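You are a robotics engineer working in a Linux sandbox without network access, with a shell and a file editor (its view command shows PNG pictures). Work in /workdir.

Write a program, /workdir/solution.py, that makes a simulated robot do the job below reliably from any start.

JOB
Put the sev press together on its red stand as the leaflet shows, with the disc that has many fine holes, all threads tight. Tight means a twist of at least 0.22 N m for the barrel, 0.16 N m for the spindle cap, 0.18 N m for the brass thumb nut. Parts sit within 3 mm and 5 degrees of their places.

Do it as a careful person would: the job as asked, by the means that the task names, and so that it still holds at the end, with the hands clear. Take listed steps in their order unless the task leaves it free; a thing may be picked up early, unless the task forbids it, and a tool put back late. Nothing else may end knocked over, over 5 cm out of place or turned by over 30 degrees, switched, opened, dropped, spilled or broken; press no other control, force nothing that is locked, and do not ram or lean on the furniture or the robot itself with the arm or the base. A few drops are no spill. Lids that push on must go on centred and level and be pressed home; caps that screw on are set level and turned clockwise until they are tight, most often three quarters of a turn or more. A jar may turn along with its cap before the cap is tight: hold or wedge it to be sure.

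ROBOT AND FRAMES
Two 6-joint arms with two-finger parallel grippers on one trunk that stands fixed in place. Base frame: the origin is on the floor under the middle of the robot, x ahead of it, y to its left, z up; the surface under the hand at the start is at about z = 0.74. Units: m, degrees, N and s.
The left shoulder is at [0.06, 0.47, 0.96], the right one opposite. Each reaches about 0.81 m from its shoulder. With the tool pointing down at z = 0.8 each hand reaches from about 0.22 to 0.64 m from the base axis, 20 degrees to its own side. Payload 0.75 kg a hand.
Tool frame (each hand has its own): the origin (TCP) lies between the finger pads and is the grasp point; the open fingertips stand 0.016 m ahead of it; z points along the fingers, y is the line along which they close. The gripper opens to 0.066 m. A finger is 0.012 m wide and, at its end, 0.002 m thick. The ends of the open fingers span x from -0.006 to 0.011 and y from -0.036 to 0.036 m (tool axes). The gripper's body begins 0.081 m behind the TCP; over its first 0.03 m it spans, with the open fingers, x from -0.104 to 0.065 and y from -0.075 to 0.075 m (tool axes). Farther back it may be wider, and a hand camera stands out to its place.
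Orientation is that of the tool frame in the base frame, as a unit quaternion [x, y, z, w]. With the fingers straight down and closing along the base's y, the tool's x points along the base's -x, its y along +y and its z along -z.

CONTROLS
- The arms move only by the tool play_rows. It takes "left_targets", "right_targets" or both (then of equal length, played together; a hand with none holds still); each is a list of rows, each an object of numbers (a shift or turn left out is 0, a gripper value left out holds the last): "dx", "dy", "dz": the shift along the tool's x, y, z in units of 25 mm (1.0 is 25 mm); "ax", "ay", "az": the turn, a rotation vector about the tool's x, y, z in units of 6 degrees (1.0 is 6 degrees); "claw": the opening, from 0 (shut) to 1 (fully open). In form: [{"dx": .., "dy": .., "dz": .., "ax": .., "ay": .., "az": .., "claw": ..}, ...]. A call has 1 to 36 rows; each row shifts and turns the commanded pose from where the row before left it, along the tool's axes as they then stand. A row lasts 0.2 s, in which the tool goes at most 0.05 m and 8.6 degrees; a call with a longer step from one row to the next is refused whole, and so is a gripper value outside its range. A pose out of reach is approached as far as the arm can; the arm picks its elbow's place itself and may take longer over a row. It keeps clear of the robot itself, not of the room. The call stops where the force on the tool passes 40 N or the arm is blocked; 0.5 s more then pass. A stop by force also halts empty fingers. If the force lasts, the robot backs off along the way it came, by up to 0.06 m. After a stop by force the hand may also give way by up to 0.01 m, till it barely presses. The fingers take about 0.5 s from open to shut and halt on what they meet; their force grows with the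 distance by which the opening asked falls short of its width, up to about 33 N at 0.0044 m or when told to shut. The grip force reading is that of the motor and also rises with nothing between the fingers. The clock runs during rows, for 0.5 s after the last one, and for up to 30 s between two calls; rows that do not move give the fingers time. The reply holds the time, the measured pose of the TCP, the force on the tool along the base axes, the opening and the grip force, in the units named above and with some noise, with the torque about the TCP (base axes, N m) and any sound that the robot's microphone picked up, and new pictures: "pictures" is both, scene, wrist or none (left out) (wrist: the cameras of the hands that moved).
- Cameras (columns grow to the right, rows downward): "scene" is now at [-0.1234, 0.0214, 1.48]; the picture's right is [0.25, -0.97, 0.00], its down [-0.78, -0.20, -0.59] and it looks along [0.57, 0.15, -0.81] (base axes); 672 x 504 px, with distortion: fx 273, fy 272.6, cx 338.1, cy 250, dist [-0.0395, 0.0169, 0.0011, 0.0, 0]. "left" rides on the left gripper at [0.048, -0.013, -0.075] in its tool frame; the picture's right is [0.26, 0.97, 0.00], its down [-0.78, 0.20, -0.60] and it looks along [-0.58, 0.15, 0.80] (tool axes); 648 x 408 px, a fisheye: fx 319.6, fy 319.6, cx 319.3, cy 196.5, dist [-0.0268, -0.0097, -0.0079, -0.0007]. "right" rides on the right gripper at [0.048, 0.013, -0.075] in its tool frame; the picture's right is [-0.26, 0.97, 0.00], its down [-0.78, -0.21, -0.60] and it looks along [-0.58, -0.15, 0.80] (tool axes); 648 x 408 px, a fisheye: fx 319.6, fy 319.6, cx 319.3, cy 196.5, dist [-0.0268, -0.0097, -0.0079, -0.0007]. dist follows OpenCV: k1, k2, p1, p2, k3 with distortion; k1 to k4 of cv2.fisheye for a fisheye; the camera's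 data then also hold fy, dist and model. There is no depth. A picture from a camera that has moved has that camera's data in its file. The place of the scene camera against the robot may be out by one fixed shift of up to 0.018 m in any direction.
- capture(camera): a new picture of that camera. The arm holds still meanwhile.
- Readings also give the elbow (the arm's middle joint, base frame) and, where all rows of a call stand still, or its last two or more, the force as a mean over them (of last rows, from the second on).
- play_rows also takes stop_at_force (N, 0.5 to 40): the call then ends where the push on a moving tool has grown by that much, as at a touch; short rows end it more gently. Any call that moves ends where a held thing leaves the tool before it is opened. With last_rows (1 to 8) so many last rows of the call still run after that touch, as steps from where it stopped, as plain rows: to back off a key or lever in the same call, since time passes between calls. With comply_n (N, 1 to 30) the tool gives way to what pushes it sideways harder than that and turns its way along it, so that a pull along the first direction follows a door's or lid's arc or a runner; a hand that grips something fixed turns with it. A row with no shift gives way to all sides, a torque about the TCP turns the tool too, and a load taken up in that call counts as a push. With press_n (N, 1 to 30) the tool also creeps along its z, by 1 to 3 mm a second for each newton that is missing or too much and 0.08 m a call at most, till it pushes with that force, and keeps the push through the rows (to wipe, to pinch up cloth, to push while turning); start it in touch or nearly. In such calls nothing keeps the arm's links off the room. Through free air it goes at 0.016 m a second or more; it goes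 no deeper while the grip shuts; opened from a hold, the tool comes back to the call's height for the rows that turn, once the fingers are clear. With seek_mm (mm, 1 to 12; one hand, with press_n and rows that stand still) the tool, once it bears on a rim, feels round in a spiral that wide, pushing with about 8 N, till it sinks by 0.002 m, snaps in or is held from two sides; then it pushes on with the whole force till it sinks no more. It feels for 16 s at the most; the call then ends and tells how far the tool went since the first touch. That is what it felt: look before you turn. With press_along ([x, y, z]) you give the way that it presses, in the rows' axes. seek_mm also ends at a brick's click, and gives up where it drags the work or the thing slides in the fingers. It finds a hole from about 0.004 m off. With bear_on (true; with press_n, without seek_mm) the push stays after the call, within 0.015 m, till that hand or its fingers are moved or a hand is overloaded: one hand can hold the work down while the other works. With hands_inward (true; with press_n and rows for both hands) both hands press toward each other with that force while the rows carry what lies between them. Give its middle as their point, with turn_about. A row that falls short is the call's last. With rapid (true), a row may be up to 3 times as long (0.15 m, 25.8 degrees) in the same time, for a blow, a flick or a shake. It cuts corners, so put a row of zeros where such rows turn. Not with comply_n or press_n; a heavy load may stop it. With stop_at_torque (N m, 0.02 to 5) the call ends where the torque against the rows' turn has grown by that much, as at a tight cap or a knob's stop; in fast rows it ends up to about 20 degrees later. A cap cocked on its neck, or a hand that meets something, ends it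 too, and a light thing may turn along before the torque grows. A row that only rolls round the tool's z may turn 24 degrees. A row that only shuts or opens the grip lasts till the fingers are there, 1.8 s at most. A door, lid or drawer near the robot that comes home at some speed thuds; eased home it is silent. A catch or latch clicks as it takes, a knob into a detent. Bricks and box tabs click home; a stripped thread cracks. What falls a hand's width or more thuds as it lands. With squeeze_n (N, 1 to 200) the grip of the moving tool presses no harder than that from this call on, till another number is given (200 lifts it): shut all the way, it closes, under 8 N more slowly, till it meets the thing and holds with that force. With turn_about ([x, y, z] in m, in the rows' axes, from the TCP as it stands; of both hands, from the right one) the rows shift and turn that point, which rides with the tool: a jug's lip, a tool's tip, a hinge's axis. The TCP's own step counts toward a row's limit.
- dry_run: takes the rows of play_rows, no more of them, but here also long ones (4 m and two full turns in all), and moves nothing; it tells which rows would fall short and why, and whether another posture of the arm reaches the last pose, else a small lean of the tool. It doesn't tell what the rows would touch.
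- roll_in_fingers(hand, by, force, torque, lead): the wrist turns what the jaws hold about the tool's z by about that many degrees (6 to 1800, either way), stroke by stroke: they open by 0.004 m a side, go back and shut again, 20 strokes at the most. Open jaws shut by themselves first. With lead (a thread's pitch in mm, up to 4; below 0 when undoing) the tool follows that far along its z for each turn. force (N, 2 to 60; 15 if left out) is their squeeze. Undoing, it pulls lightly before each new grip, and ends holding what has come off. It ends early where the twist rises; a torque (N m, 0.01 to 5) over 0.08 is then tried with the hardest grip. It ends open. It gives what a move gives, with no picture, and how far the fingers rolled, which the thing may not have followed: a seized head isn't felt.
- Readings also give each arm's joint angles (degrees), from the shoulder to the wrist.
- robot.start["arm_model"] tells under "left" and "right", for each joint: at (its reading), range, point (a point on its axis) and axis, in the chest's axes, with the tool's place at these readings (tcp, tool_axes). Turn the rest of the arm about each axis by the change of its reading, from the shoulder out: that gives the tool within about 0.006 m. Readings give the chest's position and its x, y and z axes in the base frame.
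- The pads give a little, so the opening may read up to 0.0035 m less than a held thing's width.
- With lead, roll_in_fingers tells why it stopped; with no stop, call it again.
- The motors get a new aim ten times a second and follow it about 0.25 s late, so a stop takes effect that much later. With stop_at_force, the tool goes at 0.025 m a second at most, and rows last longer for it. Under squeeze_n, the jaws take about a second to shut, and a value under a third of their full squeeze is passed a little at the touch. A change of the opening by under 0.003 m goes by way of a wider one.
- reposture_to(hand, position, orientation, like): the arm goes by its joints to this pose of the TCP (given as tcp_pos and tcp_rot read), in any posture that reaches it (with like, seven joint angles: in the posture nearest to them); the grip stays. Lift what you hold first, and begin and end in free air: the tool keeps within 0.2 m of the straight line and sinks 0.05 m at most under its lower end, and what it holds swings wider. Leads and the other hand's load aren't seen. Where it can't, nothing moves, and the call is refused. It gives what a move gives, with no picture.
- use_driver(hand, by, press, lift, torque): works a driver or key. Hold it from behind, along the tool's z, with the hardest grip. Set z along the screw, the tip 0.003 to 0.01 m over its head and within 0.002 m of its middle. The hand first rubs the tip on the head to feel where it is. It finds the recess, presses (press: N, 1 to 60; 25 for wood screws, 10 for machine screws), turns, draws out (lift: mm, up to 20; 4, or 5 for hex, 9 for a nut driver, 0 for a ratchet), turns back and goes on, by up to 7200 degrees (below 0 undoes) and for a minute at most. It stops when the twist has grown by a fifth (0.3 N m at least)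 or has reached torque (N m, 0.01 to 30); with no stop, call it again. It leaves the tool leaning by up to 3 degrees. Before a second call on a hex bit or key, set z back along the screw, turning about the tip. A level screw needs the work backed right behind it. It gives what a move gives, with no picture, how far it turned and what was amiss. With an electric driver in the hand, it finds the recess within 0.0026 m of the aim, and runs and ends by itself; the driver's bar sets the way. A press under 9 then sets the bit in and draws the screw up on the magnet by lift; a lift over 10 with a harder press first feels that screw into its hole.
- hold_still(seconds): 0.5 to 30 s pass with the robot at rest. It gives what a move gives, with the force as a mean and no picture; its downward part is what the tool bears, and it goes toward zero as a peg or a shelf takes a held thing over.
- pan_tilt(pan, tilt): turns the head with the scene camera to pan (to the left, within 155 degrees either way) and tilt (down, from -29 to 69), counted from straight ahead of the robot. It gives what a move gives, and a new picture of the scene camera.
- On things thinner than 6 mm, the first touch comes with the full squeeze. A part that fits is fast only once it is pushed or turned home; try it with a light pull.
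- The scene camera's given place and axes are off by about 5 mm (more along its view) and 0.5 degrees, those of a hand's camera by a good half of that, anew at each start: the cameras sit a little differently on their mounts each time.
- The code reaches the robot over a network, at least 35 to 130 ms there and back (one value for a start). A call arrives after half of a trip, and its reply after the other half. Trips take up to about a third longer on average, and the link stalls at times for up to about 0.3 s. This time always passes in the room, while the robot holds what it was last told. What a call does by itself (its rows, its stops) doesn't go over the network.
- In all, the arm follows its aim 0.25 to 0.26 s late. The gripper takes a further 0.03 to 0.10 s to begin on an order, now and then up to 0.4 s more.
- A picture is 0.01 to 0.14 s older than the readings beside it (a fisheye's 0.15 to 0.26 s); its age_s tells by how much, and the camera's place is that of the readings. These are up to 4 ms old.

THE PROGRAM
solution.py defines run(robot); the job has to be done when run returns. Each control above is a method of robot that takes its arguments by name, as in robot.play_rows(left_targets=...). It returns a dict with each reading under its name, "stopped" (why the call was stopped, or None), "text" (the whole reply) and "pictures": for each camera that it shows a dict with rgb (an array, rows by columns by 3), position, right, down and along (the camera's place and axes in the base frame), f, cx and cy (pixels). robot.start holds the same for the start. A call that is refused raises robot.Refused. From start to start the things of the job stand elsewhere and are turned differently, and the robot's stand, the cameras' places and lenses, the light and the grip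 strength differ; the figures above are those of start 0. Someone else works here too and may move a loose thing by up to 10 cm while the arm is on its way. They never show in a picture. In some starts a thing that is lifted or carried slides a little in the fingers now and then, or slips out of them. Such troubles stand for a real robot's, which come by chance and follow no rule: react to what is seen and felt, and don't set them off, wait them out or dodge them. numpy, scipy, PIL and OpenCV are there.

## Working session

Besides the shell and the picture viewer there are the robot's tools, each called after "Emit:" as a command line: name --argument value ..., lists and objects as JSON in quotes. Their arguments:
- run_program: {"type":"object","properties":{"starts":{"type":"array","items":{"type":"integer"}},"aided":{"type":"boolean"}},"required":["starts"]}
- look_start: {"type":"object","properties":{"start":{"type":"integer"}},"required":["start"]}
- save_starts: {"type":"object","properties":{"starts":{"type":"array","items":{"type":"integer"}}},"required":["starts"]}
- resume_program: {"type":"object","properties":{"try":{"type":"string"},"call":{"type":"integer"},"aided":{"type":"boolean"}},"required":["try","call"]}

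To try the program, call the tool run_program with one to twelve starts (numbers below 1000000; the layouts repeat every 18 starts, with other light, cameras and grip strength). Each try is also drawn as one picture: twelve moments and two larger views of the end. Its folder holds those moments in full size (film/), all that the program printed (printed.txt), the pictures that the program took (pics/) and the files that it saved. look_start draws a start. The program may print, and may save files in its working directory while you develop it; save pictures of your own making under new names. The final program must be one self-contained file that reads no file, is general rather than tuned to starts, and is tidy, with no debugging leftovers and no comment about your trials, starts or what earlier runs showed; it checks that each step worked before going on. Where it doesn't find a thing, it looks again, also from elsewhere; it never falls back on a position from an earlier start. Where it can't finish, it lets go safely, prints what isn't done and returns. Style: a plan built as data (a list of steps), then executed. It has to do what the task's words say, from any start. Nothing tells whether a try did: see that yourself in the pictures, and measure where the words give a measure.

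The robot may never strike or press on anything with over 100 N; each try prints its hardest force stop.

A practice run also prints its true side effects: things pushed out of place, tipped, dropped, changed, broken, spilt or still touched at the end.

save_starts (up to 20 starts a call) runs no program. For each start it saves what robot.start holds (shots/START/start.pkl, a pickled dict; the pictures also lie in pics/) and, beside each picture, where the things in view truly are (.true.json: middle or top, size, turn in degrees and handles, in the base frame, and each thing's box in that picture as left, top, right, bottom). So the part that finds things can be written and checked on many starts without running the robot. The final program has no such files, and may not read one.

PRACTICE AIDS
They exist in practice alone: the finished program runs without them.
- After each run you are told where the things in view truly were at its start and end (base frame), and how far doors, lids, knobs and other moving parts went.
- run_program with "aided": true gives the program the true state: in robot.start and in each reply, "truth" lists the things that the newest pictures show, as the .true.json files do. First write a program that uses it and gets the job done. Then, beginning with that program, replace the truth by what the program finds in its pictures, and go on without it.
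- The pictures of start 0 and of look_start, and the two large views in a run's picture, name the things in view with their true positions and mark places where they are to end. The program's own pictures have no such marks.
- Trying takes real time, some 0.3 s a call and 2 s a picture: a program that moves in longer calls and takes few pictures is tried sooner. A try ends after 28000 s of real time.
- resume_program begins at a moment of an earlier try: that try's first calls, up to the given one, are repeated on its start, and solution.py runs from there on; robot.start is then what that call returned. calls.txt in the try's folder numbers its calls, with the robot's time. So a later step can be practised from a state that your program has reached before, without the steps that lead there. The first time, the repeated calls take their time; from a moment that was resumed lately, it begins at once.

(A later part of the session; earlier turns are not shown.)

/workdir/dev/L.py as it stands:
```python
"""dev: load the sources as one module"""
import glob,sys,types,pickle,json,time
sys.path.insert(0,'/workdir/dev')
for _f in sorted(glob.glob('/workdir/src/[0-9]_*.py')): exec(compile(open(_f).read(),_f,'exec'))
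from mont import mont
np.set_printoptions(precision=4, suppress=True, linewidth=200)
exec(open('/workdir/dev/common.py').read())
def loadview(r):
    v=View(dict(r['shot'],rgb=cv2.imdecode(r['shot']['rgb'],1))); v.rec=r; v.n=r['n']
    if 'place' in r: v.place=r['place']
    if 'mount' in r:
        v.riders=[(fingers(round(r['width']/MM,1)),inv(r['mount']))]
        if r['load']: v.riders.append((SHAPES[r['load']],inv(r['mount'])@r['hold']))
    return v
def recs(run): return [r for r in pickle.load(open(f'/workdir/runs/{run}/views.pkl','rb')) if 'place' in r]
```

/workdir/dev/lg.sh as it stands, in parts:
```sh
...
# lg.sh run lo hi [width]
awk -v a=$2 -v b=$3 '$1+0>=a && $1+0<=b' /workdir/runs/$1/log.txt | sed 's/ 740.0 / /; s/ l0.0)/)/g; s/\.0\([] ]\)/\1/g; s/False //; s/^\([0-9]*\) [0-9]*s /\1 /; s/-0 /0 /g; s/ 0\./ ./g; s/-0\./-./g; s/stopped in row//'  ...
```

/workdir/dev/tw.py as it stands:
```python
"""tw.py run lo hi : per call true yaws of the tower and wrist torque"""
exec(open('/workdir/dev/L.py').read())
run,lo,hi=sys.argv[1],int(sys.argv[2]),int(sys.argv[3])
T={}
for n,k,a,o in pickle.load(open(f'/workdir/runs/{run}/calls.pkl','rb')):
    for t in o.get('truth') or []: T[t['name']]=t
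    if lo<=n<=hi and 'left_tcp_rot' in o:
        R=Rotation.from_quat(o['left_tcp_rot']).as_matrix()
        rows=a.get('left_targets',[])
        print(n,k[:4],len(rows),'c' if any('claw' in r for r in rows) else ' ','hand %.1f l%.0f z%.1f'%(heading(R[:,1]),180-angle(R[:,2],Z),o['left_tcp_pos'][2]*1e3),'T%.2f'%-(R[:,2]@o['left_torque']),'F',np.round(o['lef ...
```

Emit:
run_program --starts '[52,38,39,40,47,48]' --aided true

```text
start 52: the program ran to its end; ended at 2046 s after 1098 calls; force stops 0; side effects: none; picture: runs/018_start52/film.png
truly, at the start (base frame, m): press stand middle [0.376, 0.222, 0.776], turned -120.0 degrees; catch pan middle [0.413, 0.537, 0.755], turned 17.0 degrees; six-sided ring middle [0.538, -0.041, 0.748], turned -180.0 degrees; fine-holed disc middle [0.311, 0.472, 0.759], turned -73.0 degrees; piston middle [0.463, 0.034, 0.76], turned -141.0 degrees; cross handle middle [0.386, -0.015, 0.751], turned 84.0 degrees; barrel middle [0.27, -0.198, 0.784], turned -61.0 degrees; spindle cap middle [0.459, -0.095, 0.788], turned -90.0 degrees; brass thumb nut middle [0.47, -0.199, 0.749], turned -173.0 degrees; grey tray middle [0.389, -0.025, 0.748], turned -90.0 degrees; slit disc middle [0.335, 0.398, 0.759], turned -73.0 degrees; leaflet middle [0.666, 0.254, 0.873], turned -84.0 degrees
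truly, at the end (base frame, m): press stand middle [0.376, 0.221, 0.776], turned -120.0 degrees; catch pan middle [0.355, 0.234, 0.759], turned -120.0 degrees; six-sided ring middle [0.376, 0.221, 0.814], turned -63.0 degrees; cross handle middle [0.376, 0.221, 0.963], turned 95.0 degrees; barrel middle [0.376, 0.221, 0.856], turned 64.0 degrees; spindle cap middle [0.376, 0.221, 0.932], turned 178.0 degrees; brass thumb nut middle [0.376, 0.221, 0.976], turned 149.0 degrees; star disc middle [0.288, 0.546, 0.759], turned -73.0 degrees; folded yellow t-shirt middle [0.433, -0.509, 0.77], turned -89.0 degrees; green tray middle [0.38, 0.494, 0.749], turned -73.0 degrees; folded yellow t-shirt middle [0.437, -0.505, 0.75], turned -91.0 degrees; slit disc middle [0.335, 0.398, 0.759], turned -73.0 degrees; blue basket middle [0.664, -0.538, 0.757], turned 0.0 degrees
1038 Trouble: the nut doesn't get tight; trying again.
1095 The sev press is put together.

start 38: the program ran to its end; ended at 2103 s after 1188 calls; force stops 0; side effects: none; picture: runs/018_start38/film.png
truly, at the start (base frame, m): press stand middle [0.52, 0.144, 0.776], turned -92.0 degrees; catch pan middle [0.529, 0.482, 0.755], turned 157.0 degrees; six-sided ring middle [0.367, 0.154, 0.748], turned 174.0 degrees; fine-holed disc middle [0.417, 0.383, 0.759], turned -84.0 degrees; piston middle [0.642, -0.181, 0.756], turned -104.0 degrees; cross handle middle [0.417, -0.166, 0.756], turned -20.0 degrees; barrel middle [0.492, -0.038, 0.788], turned 112.0 degrees; spindle cap middle [0.562, -0.294, 0.784], turned 136.0 degrees; brass thumb nut middle [0.537, -0.19, 0.753], turned 33.0 degrees; grey tray middle [0.489, -0.125, 0.748], turned -90.0 degrees; slit disc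 middle [0.425, 0.306, 0.759], turned -84.0 degrees; green tray middle [0.489, 0.391, 0.749], turned -84.0 degrees; star disc middle [0.409, 0.461, 0.759], turned -84.0 degrees
truly, at the end (base frame, m): press stand middle [0.52, 0.143, 0.776], turned -93.0 degrees; catch pan middle [0.497, 0.144, 0.759], turned -92.0 degrees; six-sided ring middle [0.52, 0.143, 0.814], turned -155.0 degrees; cross handle middle [0.52, 0.144, 0.963], turned -18.0 degrees; barrel middle [0.52, 0.143, 0.856], turned 72.0 degrees; spindle cap middle [0.52, 0.143, 0.932], turned -110.0 degrees; brass thumb nut middle [0.52, 0.143, 0.976], turned 81.0 degrees; star disc middle [0.409, 0.461, 0.759], turned -84.0 degrees; folded yellow t-shirt middle [0.533, -0.609, 0.77], turned -89.0 degrees; folded yellow t-shirt middle [0.537, -0.605, 0.75], turned -91.0 degrees; green tray middle [0.489, 0.391, 0.749], turned -84.0 degrees; slit disc middle [0.425, 0.305, 0.759], turned -84.0 degrees
112 The pan doesn't sit right; trying again.
1185 The sev press is put together.

start 39: the program ran to its end; ended at 632 s after 307 calls; force stops 0; side effects: press stand is still touched; press ring is still touched; picture: runs/018_start39/film.png
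truly, at the start (base frame, m): press stand middle [0.474, 0.069, 0.776], turned -131.0 degrees; catch pan middle [0.498, 0.362, 0.755], turned 37.0 degrees; six-sided ring middle [0.326, 0.102, 0.748], turned -83.0 degrees; fine-holed disc middle [0.376, 0.313, 0.759], turned -89.0 degrees; piston middle [0.619, -0.247, 0.756], turned 150.0 degrees; cross handle middle [0.402, -0.25, 0.751], turned -25.0 degrees; barrel middle [0.514, -0.11, 0.788], turned -90.0 degrees; spindle cap middle [0.352, -0.358, 0.784], turned -53.0 degrees; brass thumb nut middle [0.296, -0.009, 0.749], turned 144.0 degrees; slit disc middle [0.377, 0.235, 0.759], turned -89.0 degrees; green tray middle [0.448, 0.315, 0.749], turned -89.0 degrees; grey tray middle [0.439, -0.175, 0.748], turned -90.0 degrees; star disc middle [0.375, 0.391, 0.759], turned -89.0 degrees; leaflet middle [0.724, 0.034, 0.873], turned -97.0 degrees
truly, at the end (base frame, m): press stand middle [0.474, 0.069, 0.776], turned -132.0 degrees; catch pan middle [0.457, 0.085, 0.759], turned -132.0 degrees; six-sided ring middle [0.474, 0.069, 0.814], turned -74.0 degrees; fine-holed disc middle [0.47, 0.071, 0.819], turned -133.0 degrees; piston middle [0.619, -0.247, 0.756], turned 150.0 degrees; cross handle middle [0.402, -0.25, 0.751], turned -25.0 degrees; barrel middle [0.514, -0.11, 0.788], turned -90.0 degrees; spindle cap middle [0.352, -0.358, 0.784], turned -53.0 degrees; brass thumb nut middle [0.296, -0.009, 0.749], turned 144.0 degrees; slit disc middle [0.377, 0.235, 0.759], turned -89.0 degrees; leaflet middle [0.724, 0.034, 0.873], turned -97.0 degrees; green tray middle [0.448, 0.315, 0.749], turned -89.0 degrees; grey tray middle [0.439, -0.175, 0.748], turned -90.0 degrees; folded yellow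 t-shirt middle [0.484, -0.659, 0.77], turned -89.0 degrees; folded yellow t-shirt middle [0.487, -0.655, 0.75], turned -91.0 degrees; star disc middle [0.375, 0.391, 0.759], turned -89.0 degrees
178 Trouble: the left arm was stopped on its way: stopped in row 20 (left hand): the held thing left the tool; the commanded pose is now the measured one; trying again.
232 Trouble: the fingers missed the disc; trying again.
247 Trouble: the disc is no longer where it was; trying again.
273 Trouble: the fingers missed the disc; trying again.
286 Trouble: the disc is no longer where it was; trying again.
307 Trouble: the fingers missed the disc; trying again.
arry_out
    print(f"Trouble: {trouble}; trying again.")
    ~~~~~^^^^^^^^^^^^^^^^^^^^^^^^^^^^^^^^^^^^^^
  File "solution.py", line 2015, in print
    if NP[a]>=3 or sum(NP.values())>8: raise KeyError('dev stop')
                                       ^^^^^^^^^^^^^^^^^^^^^^^^^^
KeyError: 'dev stop'

start 40: the program ran to its end; ended at 2250 s after 1249 calls; force stops 0; side effects: none; picture: runs/018_start40/film.png
truly, at the start (base frame, m): press stand middle [0.486, 0.062, 0.776], turned -2.0 degrees; catch pan middle [0.498, 0.328, 0.755], turned 91.0 degrees; six-sided ring middle [0.415, -0.087, 0.752], turned -89.0 degrees; fine-holed disc middle [0.358, 0.322, 0.759], turned -86.0 degrees; piston middle [0.58, -0.189, 0.756], turned -176.0 degrees; cross handle middle [0.315, -0.168, 0.757], turned 97.0 degrees; barrel middle [0.345, 0.118, 0.784], turned -176.0 degrees; spindle cap middle [0.434, -0.175, 0.788], turned -105.0 degrees; brass thumb nut middle [0.514, -0.352, 0.749], turned -157.0 degrees; slit disc middle [0.364, 0.244, 0.759], turned -86.0 degrees; grey tray middle [0.417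, -0.162, 0.748], turned -89.0 degrees; green tray middle [0.43, 0.327, 0.749], turned -86.0 degrees; star disc middle [0.353, 0.4, 0.759], turned -86.0 degrees; leaflet middle [0.696, 0.089, 0.873], turned -93.0 degrees
truly, at the end (base frame, m): press stand middle [0.487, 0.062, 0.776], turned -4.0 degrees; catch pan middle [0.485, 0.039, 0.759], turned -3.0 degrees; six-sided ring middle [0.487, 0.062, 0.814], turned -127.0 degrees; cross handle middle [0.487, 0.063, 0.963], turned 123.0 degrees; barrel middle [0.487, 0.062, 0.856], turned -140.0 degrees; spindle cap middle [0.487, 0.062, 0.932], turned 32.0 degrees; brass thumb nut middle [0.487, 0.062, 0.976], turned -99.0 degrees; star disc middle [0.353, 0.4, 0.759], turned -86.0 degrees; folded yellow t-shirt middle [0.483, -0.659, 0.77], turned -89.0 degrees; folded yellow t-shirt middle [0.487, -0.655, 0.75], turned -91.0 degrees; green tray middle [0.43, 0.327, 0.749], turned -86.0 degrees; slit disc middle [0.364, 0.244, 0.759], turned -86.0 degrees
71 Trouble: the pan is no longer where it was; trying again.
162 The pan doesn't sit right; trying again.
1245 The sev press is put together.

start 47: the program ran to its end; ended at 2653 s after 1424 calls; force stops 0; side effects: none; picture: runs/018_start47/film.png
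truly, at the start (base frame, m): press stand middle [0.478, 0.068, 0.776], turned -100.0 degrees; catch pan middle [0.508, 0.34, 0.755], turned 87.0 degrees; six-sided ring middle [0.328, 0.12, 0.748], turned 85.0 degrees; fine-holed disc middle [0.373, 0.333, 0.759], turned -95.0 degrees; piston middle [0.487, -0.249, 0.76], turned -9.0 degrees; cross handle middle [0.359, -0.303, 0.756], turned 100.0 degrees; barrel middle [0.59, -0.216, 0.784], turned 168.0 degrees; spindle cap middle [0.46, -0.346, 0.784], turned 174.0 degrees; brass thumb nut middle [0.326, -0.01, 0.749], turned 68.0 degrees; grey tray middle [0.439, -0.175, 0.748], turned -90.0 degrees; slit disc middle [0.366, 0.255, 0.759], turned -95.0 degrees; green tray middle [0.445, 0.327, 0.749], turned -95.0 degrees; star disc middle [0.38, 0.411, 0.759], turned -95.0 degrees
truly, at the end (base frame, m): press stand middle [0.477, 0.067, 0.776], turned -100.0 degrees; catch pan middle [0.46, 0.073, 0.759], turned -105.0 degrees; six-sided ring middle [0.477, 0.067, 0.814], turned 77.0 degrees; cross handle middle [0.477, 0.068, 0.963], turned 102.0 degrees; barrel middle [0.477, 0.067, 0.856], turned -140.0 degrees; spindle cap middle [0.477, 0.067, 0.932], turned -77.0 degrees; brass thumb nut middle [0.477, 0.067, 0.976], turned 82.0 degrees; star disc middle [0.381, 0.408, 0.759], turned -95.0 degrees; folded yellow t-shirt middle [0.484, -0.659, 0.77], turned -89.0 degrees; folded yellow t-shirt middle [0.487, -0.655, 0.75], turned -91.0 degrees; green tray middle [0.445, 0.322, 0.749], turned -95.0 degrees; slit disc middle [0.367, 0.25, 0.759], turned -95.0 degrees
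85 Trouble: the left arm was stopped on its way: stopped in row 26 (left hand): the held thing left the tool; the commanded pose is now the measured one; trying again.
124 Trouble: the pan sits askew in the fingers; trying again.
249 Trouble: the left arm was stopped on its way: stopped in row 12 (left hand): the held thing left the tool; the commanded pose is now the measured one; trying again.
568 Trouble: the left arm was stopped on its way: stopped in row 8 (left hand): the held thing left the tool; the commanded pose is now the measured one; trying again.
683 Trouble: the cap slipped out of the fingers; trying again.
767 Trouble: the cap slipped out of the fingers; trying again.
1035 Trouble: the right arm was stopped on its way: stopped in row 11 (right hand): the held thing left the tool; the commanded pose is now the measured one; trying again.
1421 The sev press is put together.

start 48: the program ran to its end; ended at 451 s after 220 calls; force stops 5, the hardest at 40 N; side effects: press barrel is still touched; press barrel does not stay where it was left; picture: runs/018_start48/film.png
truly, at the start (base frame, m): press stand middle [0.428, 0.059, 0.776], turned -93.0 degrees; catch pan middle [0.444, 0.298, 0.755], turned 90.0 degrees; six-sided ring middle [0.288, 0.077, 0.748], turned -165.0 degrees; fine-holed disc middle [0.305, 0.287, 0.759], turned -74.0 degrees; piston middle [0.421, -0.353, 0.756], turned -132.0 degrees; cross handle middle [0.293, -0.296, 0.756], turned 66.0 degrees; barrel middle [0.448, -0.102, 0.788], turned -18.0 degrees; spindle cap middle [0.433, -0.197, 0.788], turned -166.0 degrees; brass thumb nut middle [0.372, -0.067, 0.753], turned -2.0 degrees; slit disc middle [0.326, 0.212, 0.759], turned -74.0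 degrees; grey tray middle [0.389, -0.175, 0.748], turned -90.0 degrees; green tray middle [0.374, 0.307, 0.749], turned -74.0 degrees; star disc middle [0.284, 0.363, 0.759], turned -74.0 degrees; leaflet middle [0.673, 0.053, 0.873], turned -102.0 degrees
truly, at the end (base frame, m): press stand middle [0.428, 0.059, 0.776], turned -93.0 degrees; catch pan middle [0.405, 0.06, 0.759], turned -93.0 degrees; six-sided ring middle [0.429, 0.059, 0.814], turned -153.0 degrees; fine-holed disc middle [0.429, 0.06, 0.811], turned -38.0 degrees; piston middle [0.421, -0.353, 0.756], turned -132.0 degrees; cross handle middle [0.293, -0.295, 0.756], turned 66.0 degrees; barrel middle [0.424, -0.073, 0.798], turned -16.0 degrees; spindle cap middle [0.433, -0.195, 0.788], turned -166.0 degrees; brass thumb nut middle [0.371, -0.065, 0.753], turned -2.0 degrees; grey tray middle [0.389, -0.173, 0.748], turned -90.0 degrees; folded yellow t-shirt middle [0.433, -0.659, 0.77], turned -89.0 degrees; leaflet middle [0.673, 0.053, 0.873], turned -102.0 degrees; folded yellow t-shirt middle [0.437, -0.655, 0.75], turned -91.0 degrees; slit disc middle [0.326, 0.212, 0.759], turned -74.0 degrees; green tray middle [0.374, 0.307, 0.749], turned -74.0 degrees; blue basket middle [0.664, -0.688, 0.757], turned 0.0 degrees
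216 Trouble: the left arm was stopped on its way: stopped in row 3 (left hand): the force on the tool passed its limit at 40 N (the readings are from after the stop); the commanded pose is now the measured one; trying again.
217 Trouble: the left arm was stopped on its way: stopped in row 4 (left hand): the force on the tool passed its limit at 40 N (the readings are from after the stop); the commanded pose is now the measured one; trying again.
218 Trouble: the left arm was stopped on its way: stopped in row 3 (left hand): the force on the tool passed its limit at 40 N (the readings are from after the stop); the commanded pose is now the measured one; trying again.
219 Trouble: the left arm was stopped on its way: stopped in row 4 (left hand): the force on the tool passed its limit at 40 N (the readings are from after the stop); the commanded pose is now the measured one; trying again.
220 Trouble: the left arm was stopped on its way: stopped in row 3 (left hand): the force on the tool passed its limit at 40 N (the readings are from after the stop); the commanded pose is now the measured one; trying again.
arry_out
    print(f"Trouble: {trouble}; trying again.")
    ~~~~~^^^^^^^^^^^^^^^^^^^^^^^^^^^^^^^^^^^^^^
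  File "solution.py", line 2015, in print
    if NP[a]>=3 or sum(NP.values())>8: raise KeyError('dev stop')
                                       ^^^^^^^^^^^^^^^^^^^^^^^^^^
KeyError: 'dev stop'
```

```bash
cd /workdir; export OPENBLAS_NUM_THREADS=1; for s in 52 38; do echo == $s; grep -a "WOUND\|SQUARE\|HOOKERR" runs/018_start$s/log.txt | sed 's/^\([0-9]*\) [0-9]*s /\1 /; s/WOUND //; s/ 0\./ ./g' | awk '$4>0.075 || $2 ~ /SQ/' | cut -c1-200; done
```

```text
== 52
309 barrel 361 .11 idle .04 l0 g24 dw0.0 s-120 12:78 3:77 11:76 -1:74 7:72
326 barrel 428 .11 idle .04 l1 g22 dw0.0 s-120 -5:13 5:13 -2:11 -0:9 7:8 -2:5 12:4 9:2 -2:0 11:-1 0:-4
340 barrel 625 .10 idle .04 l1 g23 dw0.0 s-120 9:176 10:176 7:174 -0:172 10:170 4:168
361 barrel 753 .08 idle .04 l1 g23 dw-0.1 s-120 -1:47 4:47 4:45 3:43 9:41 4:39 2:37 8:36 1:34
391 barrel 1017 .12 idle .03 l1 g23 dw-0.4 s-120 9:-168 8:-169 7:-170 10:-172 10:-174 11:-176 8:-178 8:-180 12:179 11:177 10:175 12:173 7:172
413 barrel 1075 .40 idle .03 l0 g23 dw0.0 s-120 2:135 1:136 13:135 24:134 33:132 27:132 34:131 42:131 40:131
424 barrel 1089 .39 idle .03 l0 g21 dw-1.2 s-120 19:131 39:131 35:131 26:131 47:130
570 cap 119 .10 idle .03 l13 g23 dw0.1 s-120 -6:-67 -3:-67 -2:-69 6:-70 -1:-72 1:-74 -1:-76 6:-77 5:-79 9:-81 -3:-83 4:-84 10:-85 17:-87 6:-89 7:-90 5:-92 8:-94
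606 cap 747 .10 idle .05 l1 g22 dw-0.7 s-120 -4:26 -8:26 9:25 10:23 10:21 10:19 -3:17 -3:15 -3:14
629 cap 880 .11 idle .05 l1 g22 dw0.0 s-120 1:-105 -1:-106 7:-107 11:-109 0:-111 10:-112 11:-114 0:-116 7:-118 8:-120 8:-122
657 cap 1057 .30 idle .05 l1 g23 dw-0.1 s-120 21:128 22:127 24:126 22:124 28:122 24:122 28:121 32:120 25:121 29:120 30:119 28:119
670 cap 1077 .32 idle .05 l0 g21 dw-0.6 s-120 26:116 27:116 35:115 32:115
681 SQUARE (0.0 -0.0 149.0 y-53.1 l0.0) (-0.0 .0 149.0 y-59.0 t0)
749 SQUARED -4:-84 -5:-85 -4:-86 -3:-87 1:-88 -2:-88 2:-89 1:-90 4:-91 -1:-91 -4:-92 -1:-93 2:-94 5:-94 1:-95 6:-96 6:-97 -1:-98 -4:-99 4:-100 5:-100 7:-101 17:-101 17:-101 -18:-94
939 nut 2151 .25 idle .07 l0 g23 dw0.6 s-120 7:-2 7:-3 12:-4 9:-6 16:-8 12:-9 13:-10 15:-12 20:-13 20:-14 27:-15 24:-16 25:-17 24:-17 21:-18
954 nut 2185 .09 idle .07 l0 g22 dw-0.3 s-120 6:-18 4:-18 9:-18 5:-18 12:-18 4:-18 3:-18 -3:-18 3:-18
966 nut 2208 .12 idle .07 l0 g22 dw0.4 s-120 11:-19 12:-19 13:-19 6:-19 6:-19 9:-19 2:-19
977 nut 2228 .11 idle .07 l0 g22 dw0.1 s-120 16:-20 11:-20 10:-20 8:-20 4:-20
988 nut 2244 .11 idle .07 l1 g23 dw0.3 s-120 13:-21 11:-21 11:-21 10:-21 6:-21
1000 nut 2260 .16 idle .07 l0 g23 dw0.5 s-120 16:-22 18:-22 15:-22 13:-23 8:-23 10:-23
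1011 nut 2278 .15 idle .07 l1 g22 dw0.7 s-120 18:-22 10:-22 15:-23 13:-23 11:-23
1024 nut 2294 .18 idle .07 l0 g24 dw0.6 s-120 21:-23 18:-24 15:-24 17:-24 14:-24
1036 nut 2310 .18 idle .07 l0 g23 dw0.7 s-120 18:-25 24:-25 17:-25 13:-25 16:-25 15:-26
1058 nut 2327 .22 idle .07 l0 g23 dw0.7 s-120 20:-26 16:-26 22:-27 22:-27 20:-27 19:-27 11:-27
1071 nut 2347 .27 idle .07 l0 g23 dw0.3 s-120 22:-28 30:-28 24:-28 27:-28 24:-29 22:-29
1087 nut 2362 .29 idle .07 l1 g23 dw-0.3 s-120 24:-28 16:-28 30:-29 29:-29 16:-29 20:-29 21:-29
== 38
428 barrel 1238 .39 idle .03 l11 g21 dw-0.1 s-92 30:-128 26:-128 42:-130 39:-130
444 barrel 1250 .46 idle .03 l11 g22 dw0.6 s-92 -1:-131 1:-130 29:-131 49:-131 46:-131
620 cap 120 .09 idle .03 l20 g22 dw0.0 s-92 8:34 8:34 11:32 9:30 8:28 5:26 8:24
690 cap 1005 .11 idle -0.01 l20 g22 dw0.0 s-92 9:-124 7:-124 11:-126 4:-128 7:-129 7:-130 11:-132
711 cap 1060 .32 idle -0.01 l20 g22 dw0.0 s-93 12:-172 18:-172 14:-174 20:-176 21:-177 18:-178 24:-180 21:179 32:178 36:178
723 cap 1082 .44 idle -0.01 l20 g22 dw-0.1 s-93 6:178 7:178 44:177 53:178
735 SQUARE (0.0 .0 149.0 y157.9 l0.0) (0.0 .0 149.0 y-17.0 t0)
869 SQUARED 2:84 11:83 6:83 14:82 9:82 -1:90
1029 nut 938 .10 idle -0.07 l30 g22 dw0.0 s-93 10:-46 4:-46 3:-48 12:-50 2:-52 4:-54 10:-56 9:-57
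1055 nut 1175 .15 idle -0.07 l30 g23 dw-0.1 s-93 12:74 20:74 14:72 9:70 10:68 15:67
1147 nut 2170 .18 idle -0.03 l30 g22 dw0.3 s-93 11:-156 8:-156 18:-158 18:-158 15:-159 15:-159 17:-159 20:-159 16:-160 10:-160 11:-160 7:-160
1163 nut 2199 .29 idle -0.03 l30 g22 dw0.3 s-93 25:-161 25:-161 24:-162 29:-163 26:-164 26:-165 30:-166 24:-166 25:-166 22:-167 18:-167
1178 nut 2232 .27 idle -0.03 l29 g22 dw0.0 s-93 29:-168 24:-168 25:-168 27:-169 22:-169
```

```bash
cd /workdir && export OPENBLAS_NUM_THREADS=1; python3 dev/tw.py 018_start38 1112 1180 nut | sed 's/ s-93.* h/ h/; s/play //; s/hand //' | cut -c1-80; for s in 40 47; do echo == $s; grep -a "WOUND\|SQUARE\|HOOKERR" runs/018_start$s/log.txt | sed 's/^\([0-9]*\) [0-9]*s /\1 /; s/WOUND //; s/ 0\./ ./g' | awk '$4>0.125 || $2 ~ /SQ/' | cut -c1-200; done
```

```text
1113 1   111.9 l34 z993.9 T0.05 F [-19  20  -6] w38.7 g0 h-16 n-107@227  
1114 1   112.1 l34 z993.9 T0.02 F [-10  10  -4] w38.7 g0 h-16 n-107@227  
1115 1   112.2 l34 z992.9 T-0.05 F [-18  19  -6] w38.7 g0 h-16 n-107@227  
1116 1   111.8 l34 z994.7 T0.08 F [-14  15  -4] w38.7 g0 h-16 n-107@227  
1117 2 c 111.9 l34 z995.2 T0.02 F [-14  17   1] w25.1 g22 h-16 n-107@227  
1118 13   50.6 l30 z987.7 T-0.08 F [ 16 -14   2] w24.7 g22 h-16 n-169@227  
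1119 4   34.1 l29 z985.5 T-0.05 F [-20  11   0] w24.7 g22 h-16 n175@227  
1120 3   24.1 l28 z984.0 T0.02 F [-19  10   0] w24.7 g22 h-16 n165@227  
1121 2 c 24.1 l28 z984.7 T-0.04 F [-19  10  -6] w39.1 g0 h-16 n165@227  
1122 14   111.7 l34 z992.8 T-0.03 F [-18  21  -6] w39.1 g0 h-16 n165@227  
1124 1   111.9 l34 z994.6 T0.06 F [-18  21  -7] w39.1 g0 h-16 n165@227  
1125 1   111.8 l34 z992.4 T0.00 F [0 0 4] w39.1 g0 h-16 n165@227  
1126 1   111.9 l34 z992.1 T0.05 F [ 16 -17   1] w39.1 g0 h-16 n165@227  
1127 1   111.9 l34 z993.6 T-0.04 F [  9 -10  -2] w39.1 g0 h-16 n165@227  
1128 2 c 111.9 l34 z993.8 T-0.09 F [ 12 -12   0] w24.9 g21 h-16 n165@227  
1129 3   101.9 l34 z993.1 T0.02 F [ 18 -20   3] w24.9 g22 h-16 n155@227  
1130 3   91.8 l33 z992.3 T-0.03 F [ 17 -19   5] w24.8 g22 h-16 n145@227  
1131 3   81.6 l32 z991.2 T-0.08 F [ 16 -18   4] w24.8 g22 h-16 n134@227  
1132 3   71.2 l32 z989.7 T-0.02 F [ 16 -16   4] w24.8 g22 h-16 n124@227  
1133 3   61.0 l31 z988.1 T0.01 F [ 15 -15   4] w24.8 g22 h-17 n114@227  
1134 3   51.1 l30 z986.7 T-0.03 F [ 16 -14   3] w24.8 g22 h-17 n104@227  
1135 3   41.3 l29 z984.9 T0.12 F [-18  11   0] w24.8 g22 h-17 n95@227  
1136 3   40.0 l29 z984.7 T0.08 F [-18  12   1] w24.8 g22 h-17 n94@227  
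1137 3   39.9 l29 z984.7 T0.05 F [-17  11   0] w24.8 g22 h-17 n94@227  
1138 3   38.1 l29 z984.4 T0.15 F [-12   7   1] w24.8 g22 h-17 n92@227  
1139 3   36.4 l29 z984.5 T0.15 F [-14  10   0] w24.9 g21 h-17 n92@227  
1140 3   34.9 l29 z984.3 T0.12 F [-11   5   0] w25.0 g22 h-17 n91@227  
1141 3   32.7 l28 z983.7 T0.12 F [-18  10  -1] w25.2 g22 h-17 n91@227  
1142 3   31.2 l28 z983.6 T0.14 F [-18  11   0] w25.2 g22 h-17 n91@227  
1143 3   29.1 l28 z983.3 T0.17 F [-13   8   1] w25.3 g22 h-17 n91@227  
1144 3   27.3 l28 z983.2 T0.13 F [-18  10   1] w25.3 g22 h-17 n90@227  
1145 3   25.4 l28 z983.0 T0.07 F [-18  10   0] w25.3 g22 h-17 n90@227  
1146 3   23.7 l28 z982.9 T0.08 F [-20  10  -1] w25.2 g22 h-17 n90@227  
1147 3   21.6 l27 z982.7 T0.04 F [-7  3  2] w25.2 g22 h-17 n90@227  
1148 2 c 21.4 l27 z982.8 T0.01 F [-5  2  2] w38.9 g0 h-17 n90@227  
1149 15   112.1 l34 z993.2 T0.02 F [-17  18  -6] w38.9 g0 h-17 n90@227  
1151 2 c 112.2 l34 z993.4 T-0.05 F [-4  4  2] w24.7 g22 h-17 n90@227  
1152 3   102.7 l33 z992.4 T0.17 F [ 18 -21   3] w24.7 g22 h-17 n90@227  
1153 3   102.0 l33 z992.3 T0.22 F [ 18 -19   3] w24.6 g22 h-17 n89@227  
1154 3   101.6 l33 z992.3 T0.22 F [ 17 -20   2] w24.6 g22 h-17 n89@227  
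1155 3   99.8 l33 z992.1 T0.21 F [ 19 -20   3] w24.6 g22 h-17 n88@227  
1156 3   98.0 l33 z992.0 T0.26 F [ 15 -15   0] w24.6 g22 h-17 n87@227  
1157 3   97.5 l33 z992.0 T0.23 F [ 16 -17   1] w24.6 g22 h-17 n86@227  
1158 3   95.8 l33 z991.8 T0.23 F [ 14 -15   1] w24.6 g22 h-17 n85@227  
1159 3   94.5 l33 z991.7 T0.27 F [ 14 -16   1] w24.7 g22 h-17 n84@227  
1160 3   93.8 l33 z991.6 T0.21 F [ 18 -19   2] w24.7 g22 h-17 n84@227  
1161 3   92.3 l32 z991.4 T0.22 F [ 18 -19   3] w24.9 g22 h-17 n84@227  
1162 3   90.5 l32 z991.3 T0.19 F [ 18 -18   2] w24.9 g22 h-17 n83@227  
1163 3   88.8 l33 z991.2 T0.15 F [ 18 -18   2] w25.0 g22 h-17 n83@227  
1164 2 c 87.6 l32 z990.8 T-0.02 F [ 1 -2 -6] w38.8 g0 h-17 n83@227  
1165 6   112.3 l34 z994.7 T-0.03 F [-18  21  -8] w38.8 g0 h-17 n83@227  
1167 1   112.3 l33 z995.5 T0.02 F [-19  20  -6] w38.8 g0 h-17 n83@227  
1168 1   112.0 l33 z995.0 T0.01 F [-6  4  0] w38.8 g0 h-17 n83@227  
1169 1   111.9 l33 z990.5 T-0.02 F [10 -9  7] w38.8 g0 h-17 n83@227  
1170 1   111.9 l33 z993.3 T-0.05 F [ 21 -22   5] w38.8 g0 h-17 n83@227  
1171 2 c 111.9 l33 z994.2 T-0.05 F [ 20 -21   5] w25.0 g22 h-17 n83@227  
1172 3   102.3 l33 z993.1 T0.03 F [ 18 -20   4] w24.9 g22 h-17 n83@227  
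1173 3   93.0 l33 z992.5 T0.23 F [ 18 -18   4] w24.7 g22 h-18 n83@227  
1174 3   91.9 l33 z992.4 T0.26 F [ 19 -19   3] w24.7 g22 h-18 n82@227  
1175 3   91.2 l32 z992.3 T0.21 F [ 17 -19   3] w24.7 g22 h-18 n82@227  
1176 3   89.6 l32 z992.0 T0.22 F [ 18 -18   4] w24.9 g22 h-18 n82@227  
1177 3   87.8 l32 z991.7 T0.24 F [ 16 -18   3] w25.0 g21 h-18 n81@227  
1178 3   86.6 l32 z991.6 T0.19 F [ 17 -18   4] w25.0 g22 h-18 n81@227  
1179 2 c 85.6 l32 z990.8 T0.04 F [ 18 -17   3] w38.9 g0 h-18 n81@227  
1180 4   86.4 l32 z1035.8 T0.04 F [-1  2 -9] w38.9 g0 h-18 n81@227  
== 40
412 barrel 735 .14 idle -0.05 l31 g26 dw-0.2 s-2 10:-59 4:-59 7:-61 10:-63 7:-65 12:-67 12:-69 14:-71 13:-73 13:-74 6:-77 17:-78 13:-80 3:-82 8:-84 8:-85
426 barrel 875 .16 idle -0.05 l30 g27 dw0.0 s-2 11:179 19:178 13:177 16:175 4:173 7:171
459 barrel 1101 .37 idle -0.06 l31 g27 dw-0.2 s-2 20:-6 20:-6 29:-8 34:-9 34:-9 37:-9 35:-9 35:-10 38:-10
470 barrel 1116 .44 idle -0.06 l31 g28 dw0.0 s-2 21:-11 2:-11 45:-11 44:-11
646 cap 60 .22 idle -0.06 l31 g26 dw-0.6 s-2 7:63 7:62 8:61 20:59 18:57 17:55 14:53 27:51 22:51 14:48 16:47 20:45
753 cap 1055 .20 idle -0.03 l30 g27 dw0.0 s-4 2:-172 9:-172 7:-174 6:-176 10:-177 9:-179 16:-180 20:179 20:177 15:176 21:174 17:173 -11:173 -8:174 -11:174
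762 cap 1089 .38 idle -0.03 l30 g26 dw-0.7 s-4 48:172 38:172
773 cap 1099 .45 idle -0.03 l30 g25 dw-1.1 s-4 30:172 23:172 49:172 45:171
785 SQUARE (-0.0 .0 149.0 y43.0 l0.0) (0.0 .0 149.0 y36.0 t0)
866 SQUARED 12:97 12:97 -12:101
953 nut 0 .15 idle -0.03 l30 g27 dw0.0 s-4 8:-165 13:-165 5:-167 13:-169 7:-171 13:-172 8:-174 10:-176 16:-178 13:-180 15:178 13:176 3:174
1210 nut 2180 .24 idle -0.07 l40 g27 dw0.1 s-4 22:-122 23:-122 23:-122 15:-124 21:-125 29:-126 16:-127 24:-128 22:-128 23:-129
1221 nut 2203 .20 idle -0.07 l40 g27 dw0.6 s-4 27:-129 20:-130 16:-130 15:-130 13:-130
1237 nut 2220 .17 idle -0.07 l40 g27 dw0.6 s-4 20:-131 14:-131 17:-131 17:-131 7:-131
== 47
492 barrel 1079 .33 idle -0.02 l21 g20 dw0.0 s-100 24:147 19:147 36:146 33:146 26:146 30:146 32:146
508 barrel 1096 .50 idle -0.02 l20 g20 dw0.2 s-100 9:144 11:144 19:144 50:144 52:144
941 cap 745 .13 idle -0.03 l20 g20 dw-0.1 s-100 13:-22 13:-22 16:-24 10:-26 13:-28 6:-30 5:-32
984 cap 1060 .32 idle -0.03 l20 g20 dw0.0 s-100 26:73 28:73 27:72 32:71 23:71 28:71 27:70 37:70
1000 cap 1074 .31 idle -0.03 l21 g20 dw-0.1 s-100 14:63 14:63 31:63 30:63 33:63
1012 SQUARE (-0.0 .0 149.0 y125.3 l0.0) (-0.0 .0 149.0 y23.0 t0)
1047 SQUARE (-0.0 .0 149.0 y-158.7 l0.0) (-0.0 .0 149.0 y23.0 t0)
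1129 SQUARED 8:177 12:176 8:176 10:175 15:175 -5:-176
1367 nut 1884 .21 idle -0.06 l30 g20 dw0.0 s-100 18:52 19:52 18:51 12:49 15:47 24:45 18:43 20:41 13:39 21:38
1399 nut 2140 .16 idle -0.05 l30 g20 dw0.0 s-100 5:-166 5:-166 5:-168 11:-170 5:-172 11:-174 7:-175 18:-177 15:-179 13:179 14:178 16:176
1414 nut 2169 .23 idle -0.05 l30 g20 dw-0.1 s-100 17:166 11:165 20:164 23:162 26:161 20:160 23:160 17:160 15:159
```

```bash
cd /workdir && wc -l src/*.py && cat build.py && cat src/3_arm.py
```

```text
  228 src/1_shapes.py
  290 src/2_vision.py
  227 src/3_arm.py
  220 src/4_cell.py
  226 src/5_finding.py
  301 src/6_handling.py
  359 src/7_mounting.py
   42 src/8_plan.py
 1893 total
"""build.py [hook files...]  -> solution.py ; without hooks it is the final program"""
import glob,sys
t=''.join(open(f).read() for f in sorted(glob.glob('src/[0-9]_*.py')))
if sys.argv[1:]:
    for f in ['common','hook']+[a for a in sys.argv[1:] if a!='hook']: t+='\n'+open(f'dev/{f}.py').read()
open('solution.py','w').write(t.rstrip()+'\n'); compile(t,'s','exec')

# ---------------------------------------------------------------- arms

class Trouble(Exception):
    """A step did not work out."""


JOINTS = [0, 1, 3, 4, 5, 6]
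OPEN = 0.066


class Chain:
    """Kinematics of one arm."""

    def __init__(self, model, chest):
        self.home = np.radians(model["at"])[JOINTS]
        self.low, self.high = (np.radians(model["range"])[JOINTS] + (5 * DEG, -5 * DEG)).T
        self.low[2], self.low[4] = 24 * DEG, 24 * DEG  # keeps off the stretched elbow and the straight wrist
        self.points = moved(chest, np.array(model["point"])[JOINTS])
        axes = np.array(model["axis"])[JOINTS] @ chest[:3, :3].T
        self.axes = axes / norm(axes, axis=1)[:, None]
        self.tool = chest @ frame(Rotation.from_matrix(np.transpose(model["tool_axes"])).as_matrix(), model["tcp"])
        self.shoulder = self.points[1]
        self.length = norm(self.points[2] - self.points[1]) + norm(self.points[4] - self.points[2])
        self.reach = self.length * np.cos(self.low[2] / 2)
        self.wrist = moved(inv(self.tool), self.points[4])

    def links(self, joints):
        """The tool's pose, and the axis of each joint with a point on it."""
        pose, axes, points = np.eye(4), [], []
        for axis, point, change in zip(self.axes, self.points, joints - self.home):
            axes.append(pose[:3, :3] @ axis)
            points.append(moved(pose, point))
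            rotation = cv2.Rodrigues(axis * change)[0]
            pose = pose @ frame(rotation, point - rotation @ point)
        return pose @ self.tool, np.array(axes), np.array(points)

    def pose(self, joints):
        return self.links(joints)[0]

    def joints(self, goal, joints):
        """The joint angles near the given ones that bring the tool to the goal, or closest to it."""
        for _ in range(25):
            pose, axes, points = self.links(joints)
            error = between(pose, goal)
            if np.abs(error).max() < 1e-6:
                break
            slopes = np.c_[np.cross(axes, pose[:3, 3] - points), axes]
            step = np.linalg.solve(slopes @ slopes.T + 1e-6 * np.eye(6), slopes @ error)
            joints = joints + step * min(1, 0.5 / np.abs(step).max())
            joints[2] = max(joints[2], 14 * DEG)
        return joints

    def within_reach(self, goal):
        """The goal, leant about the fingertips toward the shoulder if the arm is too short for it."""
        for _ in range(120):
            if norm(moved(goal, self.wrist) - self.shoulder) > self.reach - MM:
                axis = np.cross(goal[:3, 2], goal[:3, 3] - self.shoulder)
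                goal = nudged(goal, np.r_[0, 0, 0, axis / norm(axis) * DEG / 2])
        return goal

    def posture(self, goal):
        """The elbow-up joint angles for the goal; None if it is out of reach."""
        way = moved(goal, self.wrist) - self.shoulder
        if norm(way) > self.reach:
            return None
        roll = wrapped(heading(goal[:3, 1]) - 90 - heading(way))
        joints = self.joints(goal, np.radians([-heading(way), 20, 80, 0, 80, roll]))
        joints[5] = wrapped(joints[5], 2 * np.pi)
        inside = np.all((self.low < joints) & (joints < self.high))
        return joints if inside and norm(between(self.pose(joints), goal)) < 1e-4 else None


class Arm:
    """One arm with its gripper and camera. Its poses are true ones, not those that the motors read."""

    def __init__(self, robot, readings, side):
        self.robot, self.readings, self.side = robot, readings, side
        self.sign = 1 if side == "left" else -1
        chest = frame(np.transpose(readings["chest axes"]), readings["chest position"])
        self.chain = Chain(readings["arm_model"][side], chest)
        self.mount = self.read_mount = inv(self.read_pose()) @ View(readings["pictures"][side]).place
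        self.pictures = 1
        self.offsets = np.zeros(6)
        self.lead = np.zeros(6)
        self.idle_torques = [0.06]
        self.load, self.hold, self.width = None, None, 0

    def reading(self, name):
        return self.readings[f"{self.side}_{name}"]

    def read_pose(self):
        return frame(Rotation.from_quat(self.reading("tcp_rot")).as_matrix(), self.reading("tcp_pos"))

    def joints(self):
        return self.chain.joints(self.read_pose(), np.radians(self.reading("joint angles"))[JOINTS]) + self.offsets

    def pose(self):
        return self.chain.pose(self.joints())

    def fingers(self):
        return fingers(round(self.reading("width") / MM, 1))

    def look(self):
        view = View(self.robot.capture(camera=self.side)["pictures"][self.side])
        self.pictures += 1
        change = between(self.read_mount, inv(self.read_pose()) @ view.read_place)
        self.read_mount = nudged(self.read_mount, change / self.pictures)
        view.arm, view.joints = self, self.joints()
        view.riders = [(self.fingers(), inv(self.mount))]
        if self.load:
            view.riders.append((SHAPES[self.load], inv(self.mount) @ self.hold))
        return self.placed(view)

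    def placed(self, view):
        """Gives the view its true place, as far as the arm is calibrated."""
        view.joints = self.chain.joints(view.read_place @ inv(self.read_mount), view.joints)
        view.place = self.chain.pose(view.joints + self.offsets) @ self.mount
        return view

    def find_mount(self):
        """Tells from the outline of the fingers how the camera sits on the hand."""
        view = self.look()
        view.place, view.riders = np.eye(4), []
        leeway = np.r_[[3 * MM] * 3, [0.15 * DEG] * 3]
        self.mount = inv(fit([view], self.fingers(), inv(self.mount), leeway, (30, 20, 10, 6, 3, 2)))

    def play(self, rows, **options):
        """Plays the rows; tells why they were stopped, if they were."""
        for first in range(0, len(rows), 36):
            self.readings.update(self.robot.play_rows(**{f"{self.side}_targets": rows[first:first + 36]}, **options))
            if self.readings["stopped"]:
                break
        return self.readings["stopped"]

    def friction(self, joints):
        """By how much each motor's aim must lead its joint to move it backward and forward."""
        stretch = norm((self.chain.links(joints)[2][4] - self.chain.shoulder)[:2])
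        back = np.array([0.15, np.interp(stretch, (0.25, 0.58), (0.7, 2.2)), 0.45, 0.2, 0.25, 0.2])
        return -back * DEG, np.array([0.15, 0.5, 0.45, 0.2, 0.25, 0.2]) * DEG

    def follow(self, path, rest=0, **options):
        """Goes through a list of joint angles, with the aim leading by the friction of each joint."""
        start = last = self.joints()
        aims, way = [start + self.lead], np.zeros(6)
        for joints in path:
            back, forward = self.friction(joints)
            way = np.where(np.abs(joints - last) > 0.02 * DEG, np.sign(joints - last), way)
            wanted = np.where(way > 0, forward, np.where(way < 0, back, np.clip(self.lead, back / 3, forward / 3)))
            aims.append(joints + wanted)
            last = joints
        poses = [self.chain.pose(aim - self.offsets) for aim in aims]
        rows = [row for a, b in zip(poses, poses[1:]) for row in rows_between(a, b)]
        stopped = self.play(rows + [{"dx": 0.0}] * rest, **options)
        short = last - self.joints()
        # Half of a small shortfall is put down to friction, so that the next aim makes up for it.
        self.lead = np.zeros(6) if stopped else wanted + np.clip(short / 2, -0.3 * DEG, 0.3 * DEG)
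        return stopped

    def creep(self, goal, **options):
        """One small move, made with no more joints than it needs: each that moves adds its scatter."""
        joints = self.joints()
        pose, axes, points = self.chain.links(joints)
        scale = slack(0.3, 0.8, 0.4, 0.4)
        slopes, error = (np.c_[np.cross(axes, pose[:3, 3] - points), axes] / scale).T, between(pose, goal) / scale
        options_by_cost = []
        for used in product((0, 1), repeat=6):
            step = np.linalg.lstsq(slopes * used, error, rcond=1e-9)[0] * used
            scatter = np.where(step * self.lead > 0, 0.05, 0.1) * DEG * used
            options_by_cost.append((norm(slopes @ step - error) ** 2 + norm(slopes * scatter) ** 2, step))
        return self.follow([joints + min(options_by_cost, key=lambda pair: pair[0])[1]], **options)

    def trace(self, poses, **options):
        path = [self.joints()]
        for pose in poses:
            path.append(self.chain.joints(self.chain.within_reach(pose), path[-1]))
        if np.abs(np.diff(path, axis=0)).max() > 30 * DEG:
            raise Trouble(f"the {self.side} arm can't follow the way")
        return self.follow(path[1:], **options)

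    def slide(self, goal, pace=0.015, **options):
        """Goes straight to the goal, by the pace in each row."""
        start = self.pose()
        step = between(start, goal)
        count = int(max(norm(step[:3]) / pace, norm(step[3:]) / (6 * DEG))) + 1
        return self.trace([nudged(start, step * (k + 1) / count) for k in range(count)], **options)

    def swing(self, start, goal):
        """Joint angles on the way from one posture to another, eased at both ends."""
        count = int(np.max(np.abs(goal - start) / np.radians([3, 3, 4, 5, 5, 6]))) + 2
        return [start + (goal - start) * (1 - np.cos(np.pi * k / count)) / 2 for k in range(1, count + 1)]

    def settle(self, goal, tolerance, tries=8):
        """Corrects until the fingertips are within the tolerance sideways and twice that in height."""
        for _ in range(tries):
            error = between(self.pose(), goal)
            if norm(error[:3] * (1, 1, 0.5)) < tolerance and norm(error[3:]) < 1.0 * DEG:
                return True
            self.creep(goal)
        return False

    def push(self):
        """The upward force on the hand, reckoned about the shoulder to leave out the elbow's friction."""
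        _, axes, points = self.chain.links(self.joints())
        lever = np.cross(axes[1], points[4] - points[1])
        return lever @ self.reading("contact_force") / lever[2]

    def wrist_torque(self):
        return -self.read_pose()[:3, 2] @ self.reading("torque")

    def torque(self):
        """The torque with which the hand turns its load clockwise, beyond what it takes to turn freely."""
        return self.wrist_torque() - np.median(self.idle_torques[-15:])

    def grip(self, opening):
        self.play([{"claw": float(np.clip(opening / OPEN, 0, 1))}, {"dx": 0.0}])


def rows_between(a, b):
    """Rows for play_rows that take the aim from pose a to pose b."""
    step = between(np.eye(4), inv(a) @ b)
    if norm(step[:3]) > 0.048 or norm(step[3:]) > 8.4 * DEG:
        middle = nudged(a, between(a, b) / 2)
        return rows_between(a, middle) + rows_between(middle, b)
    values = np.r_[step[:3] / 0.025, step[3:] / (6 * DEG)]
    return [dict(zip(("dx", "dy", "dz", "ax", "ay", "az"), values.tolist()))]
```

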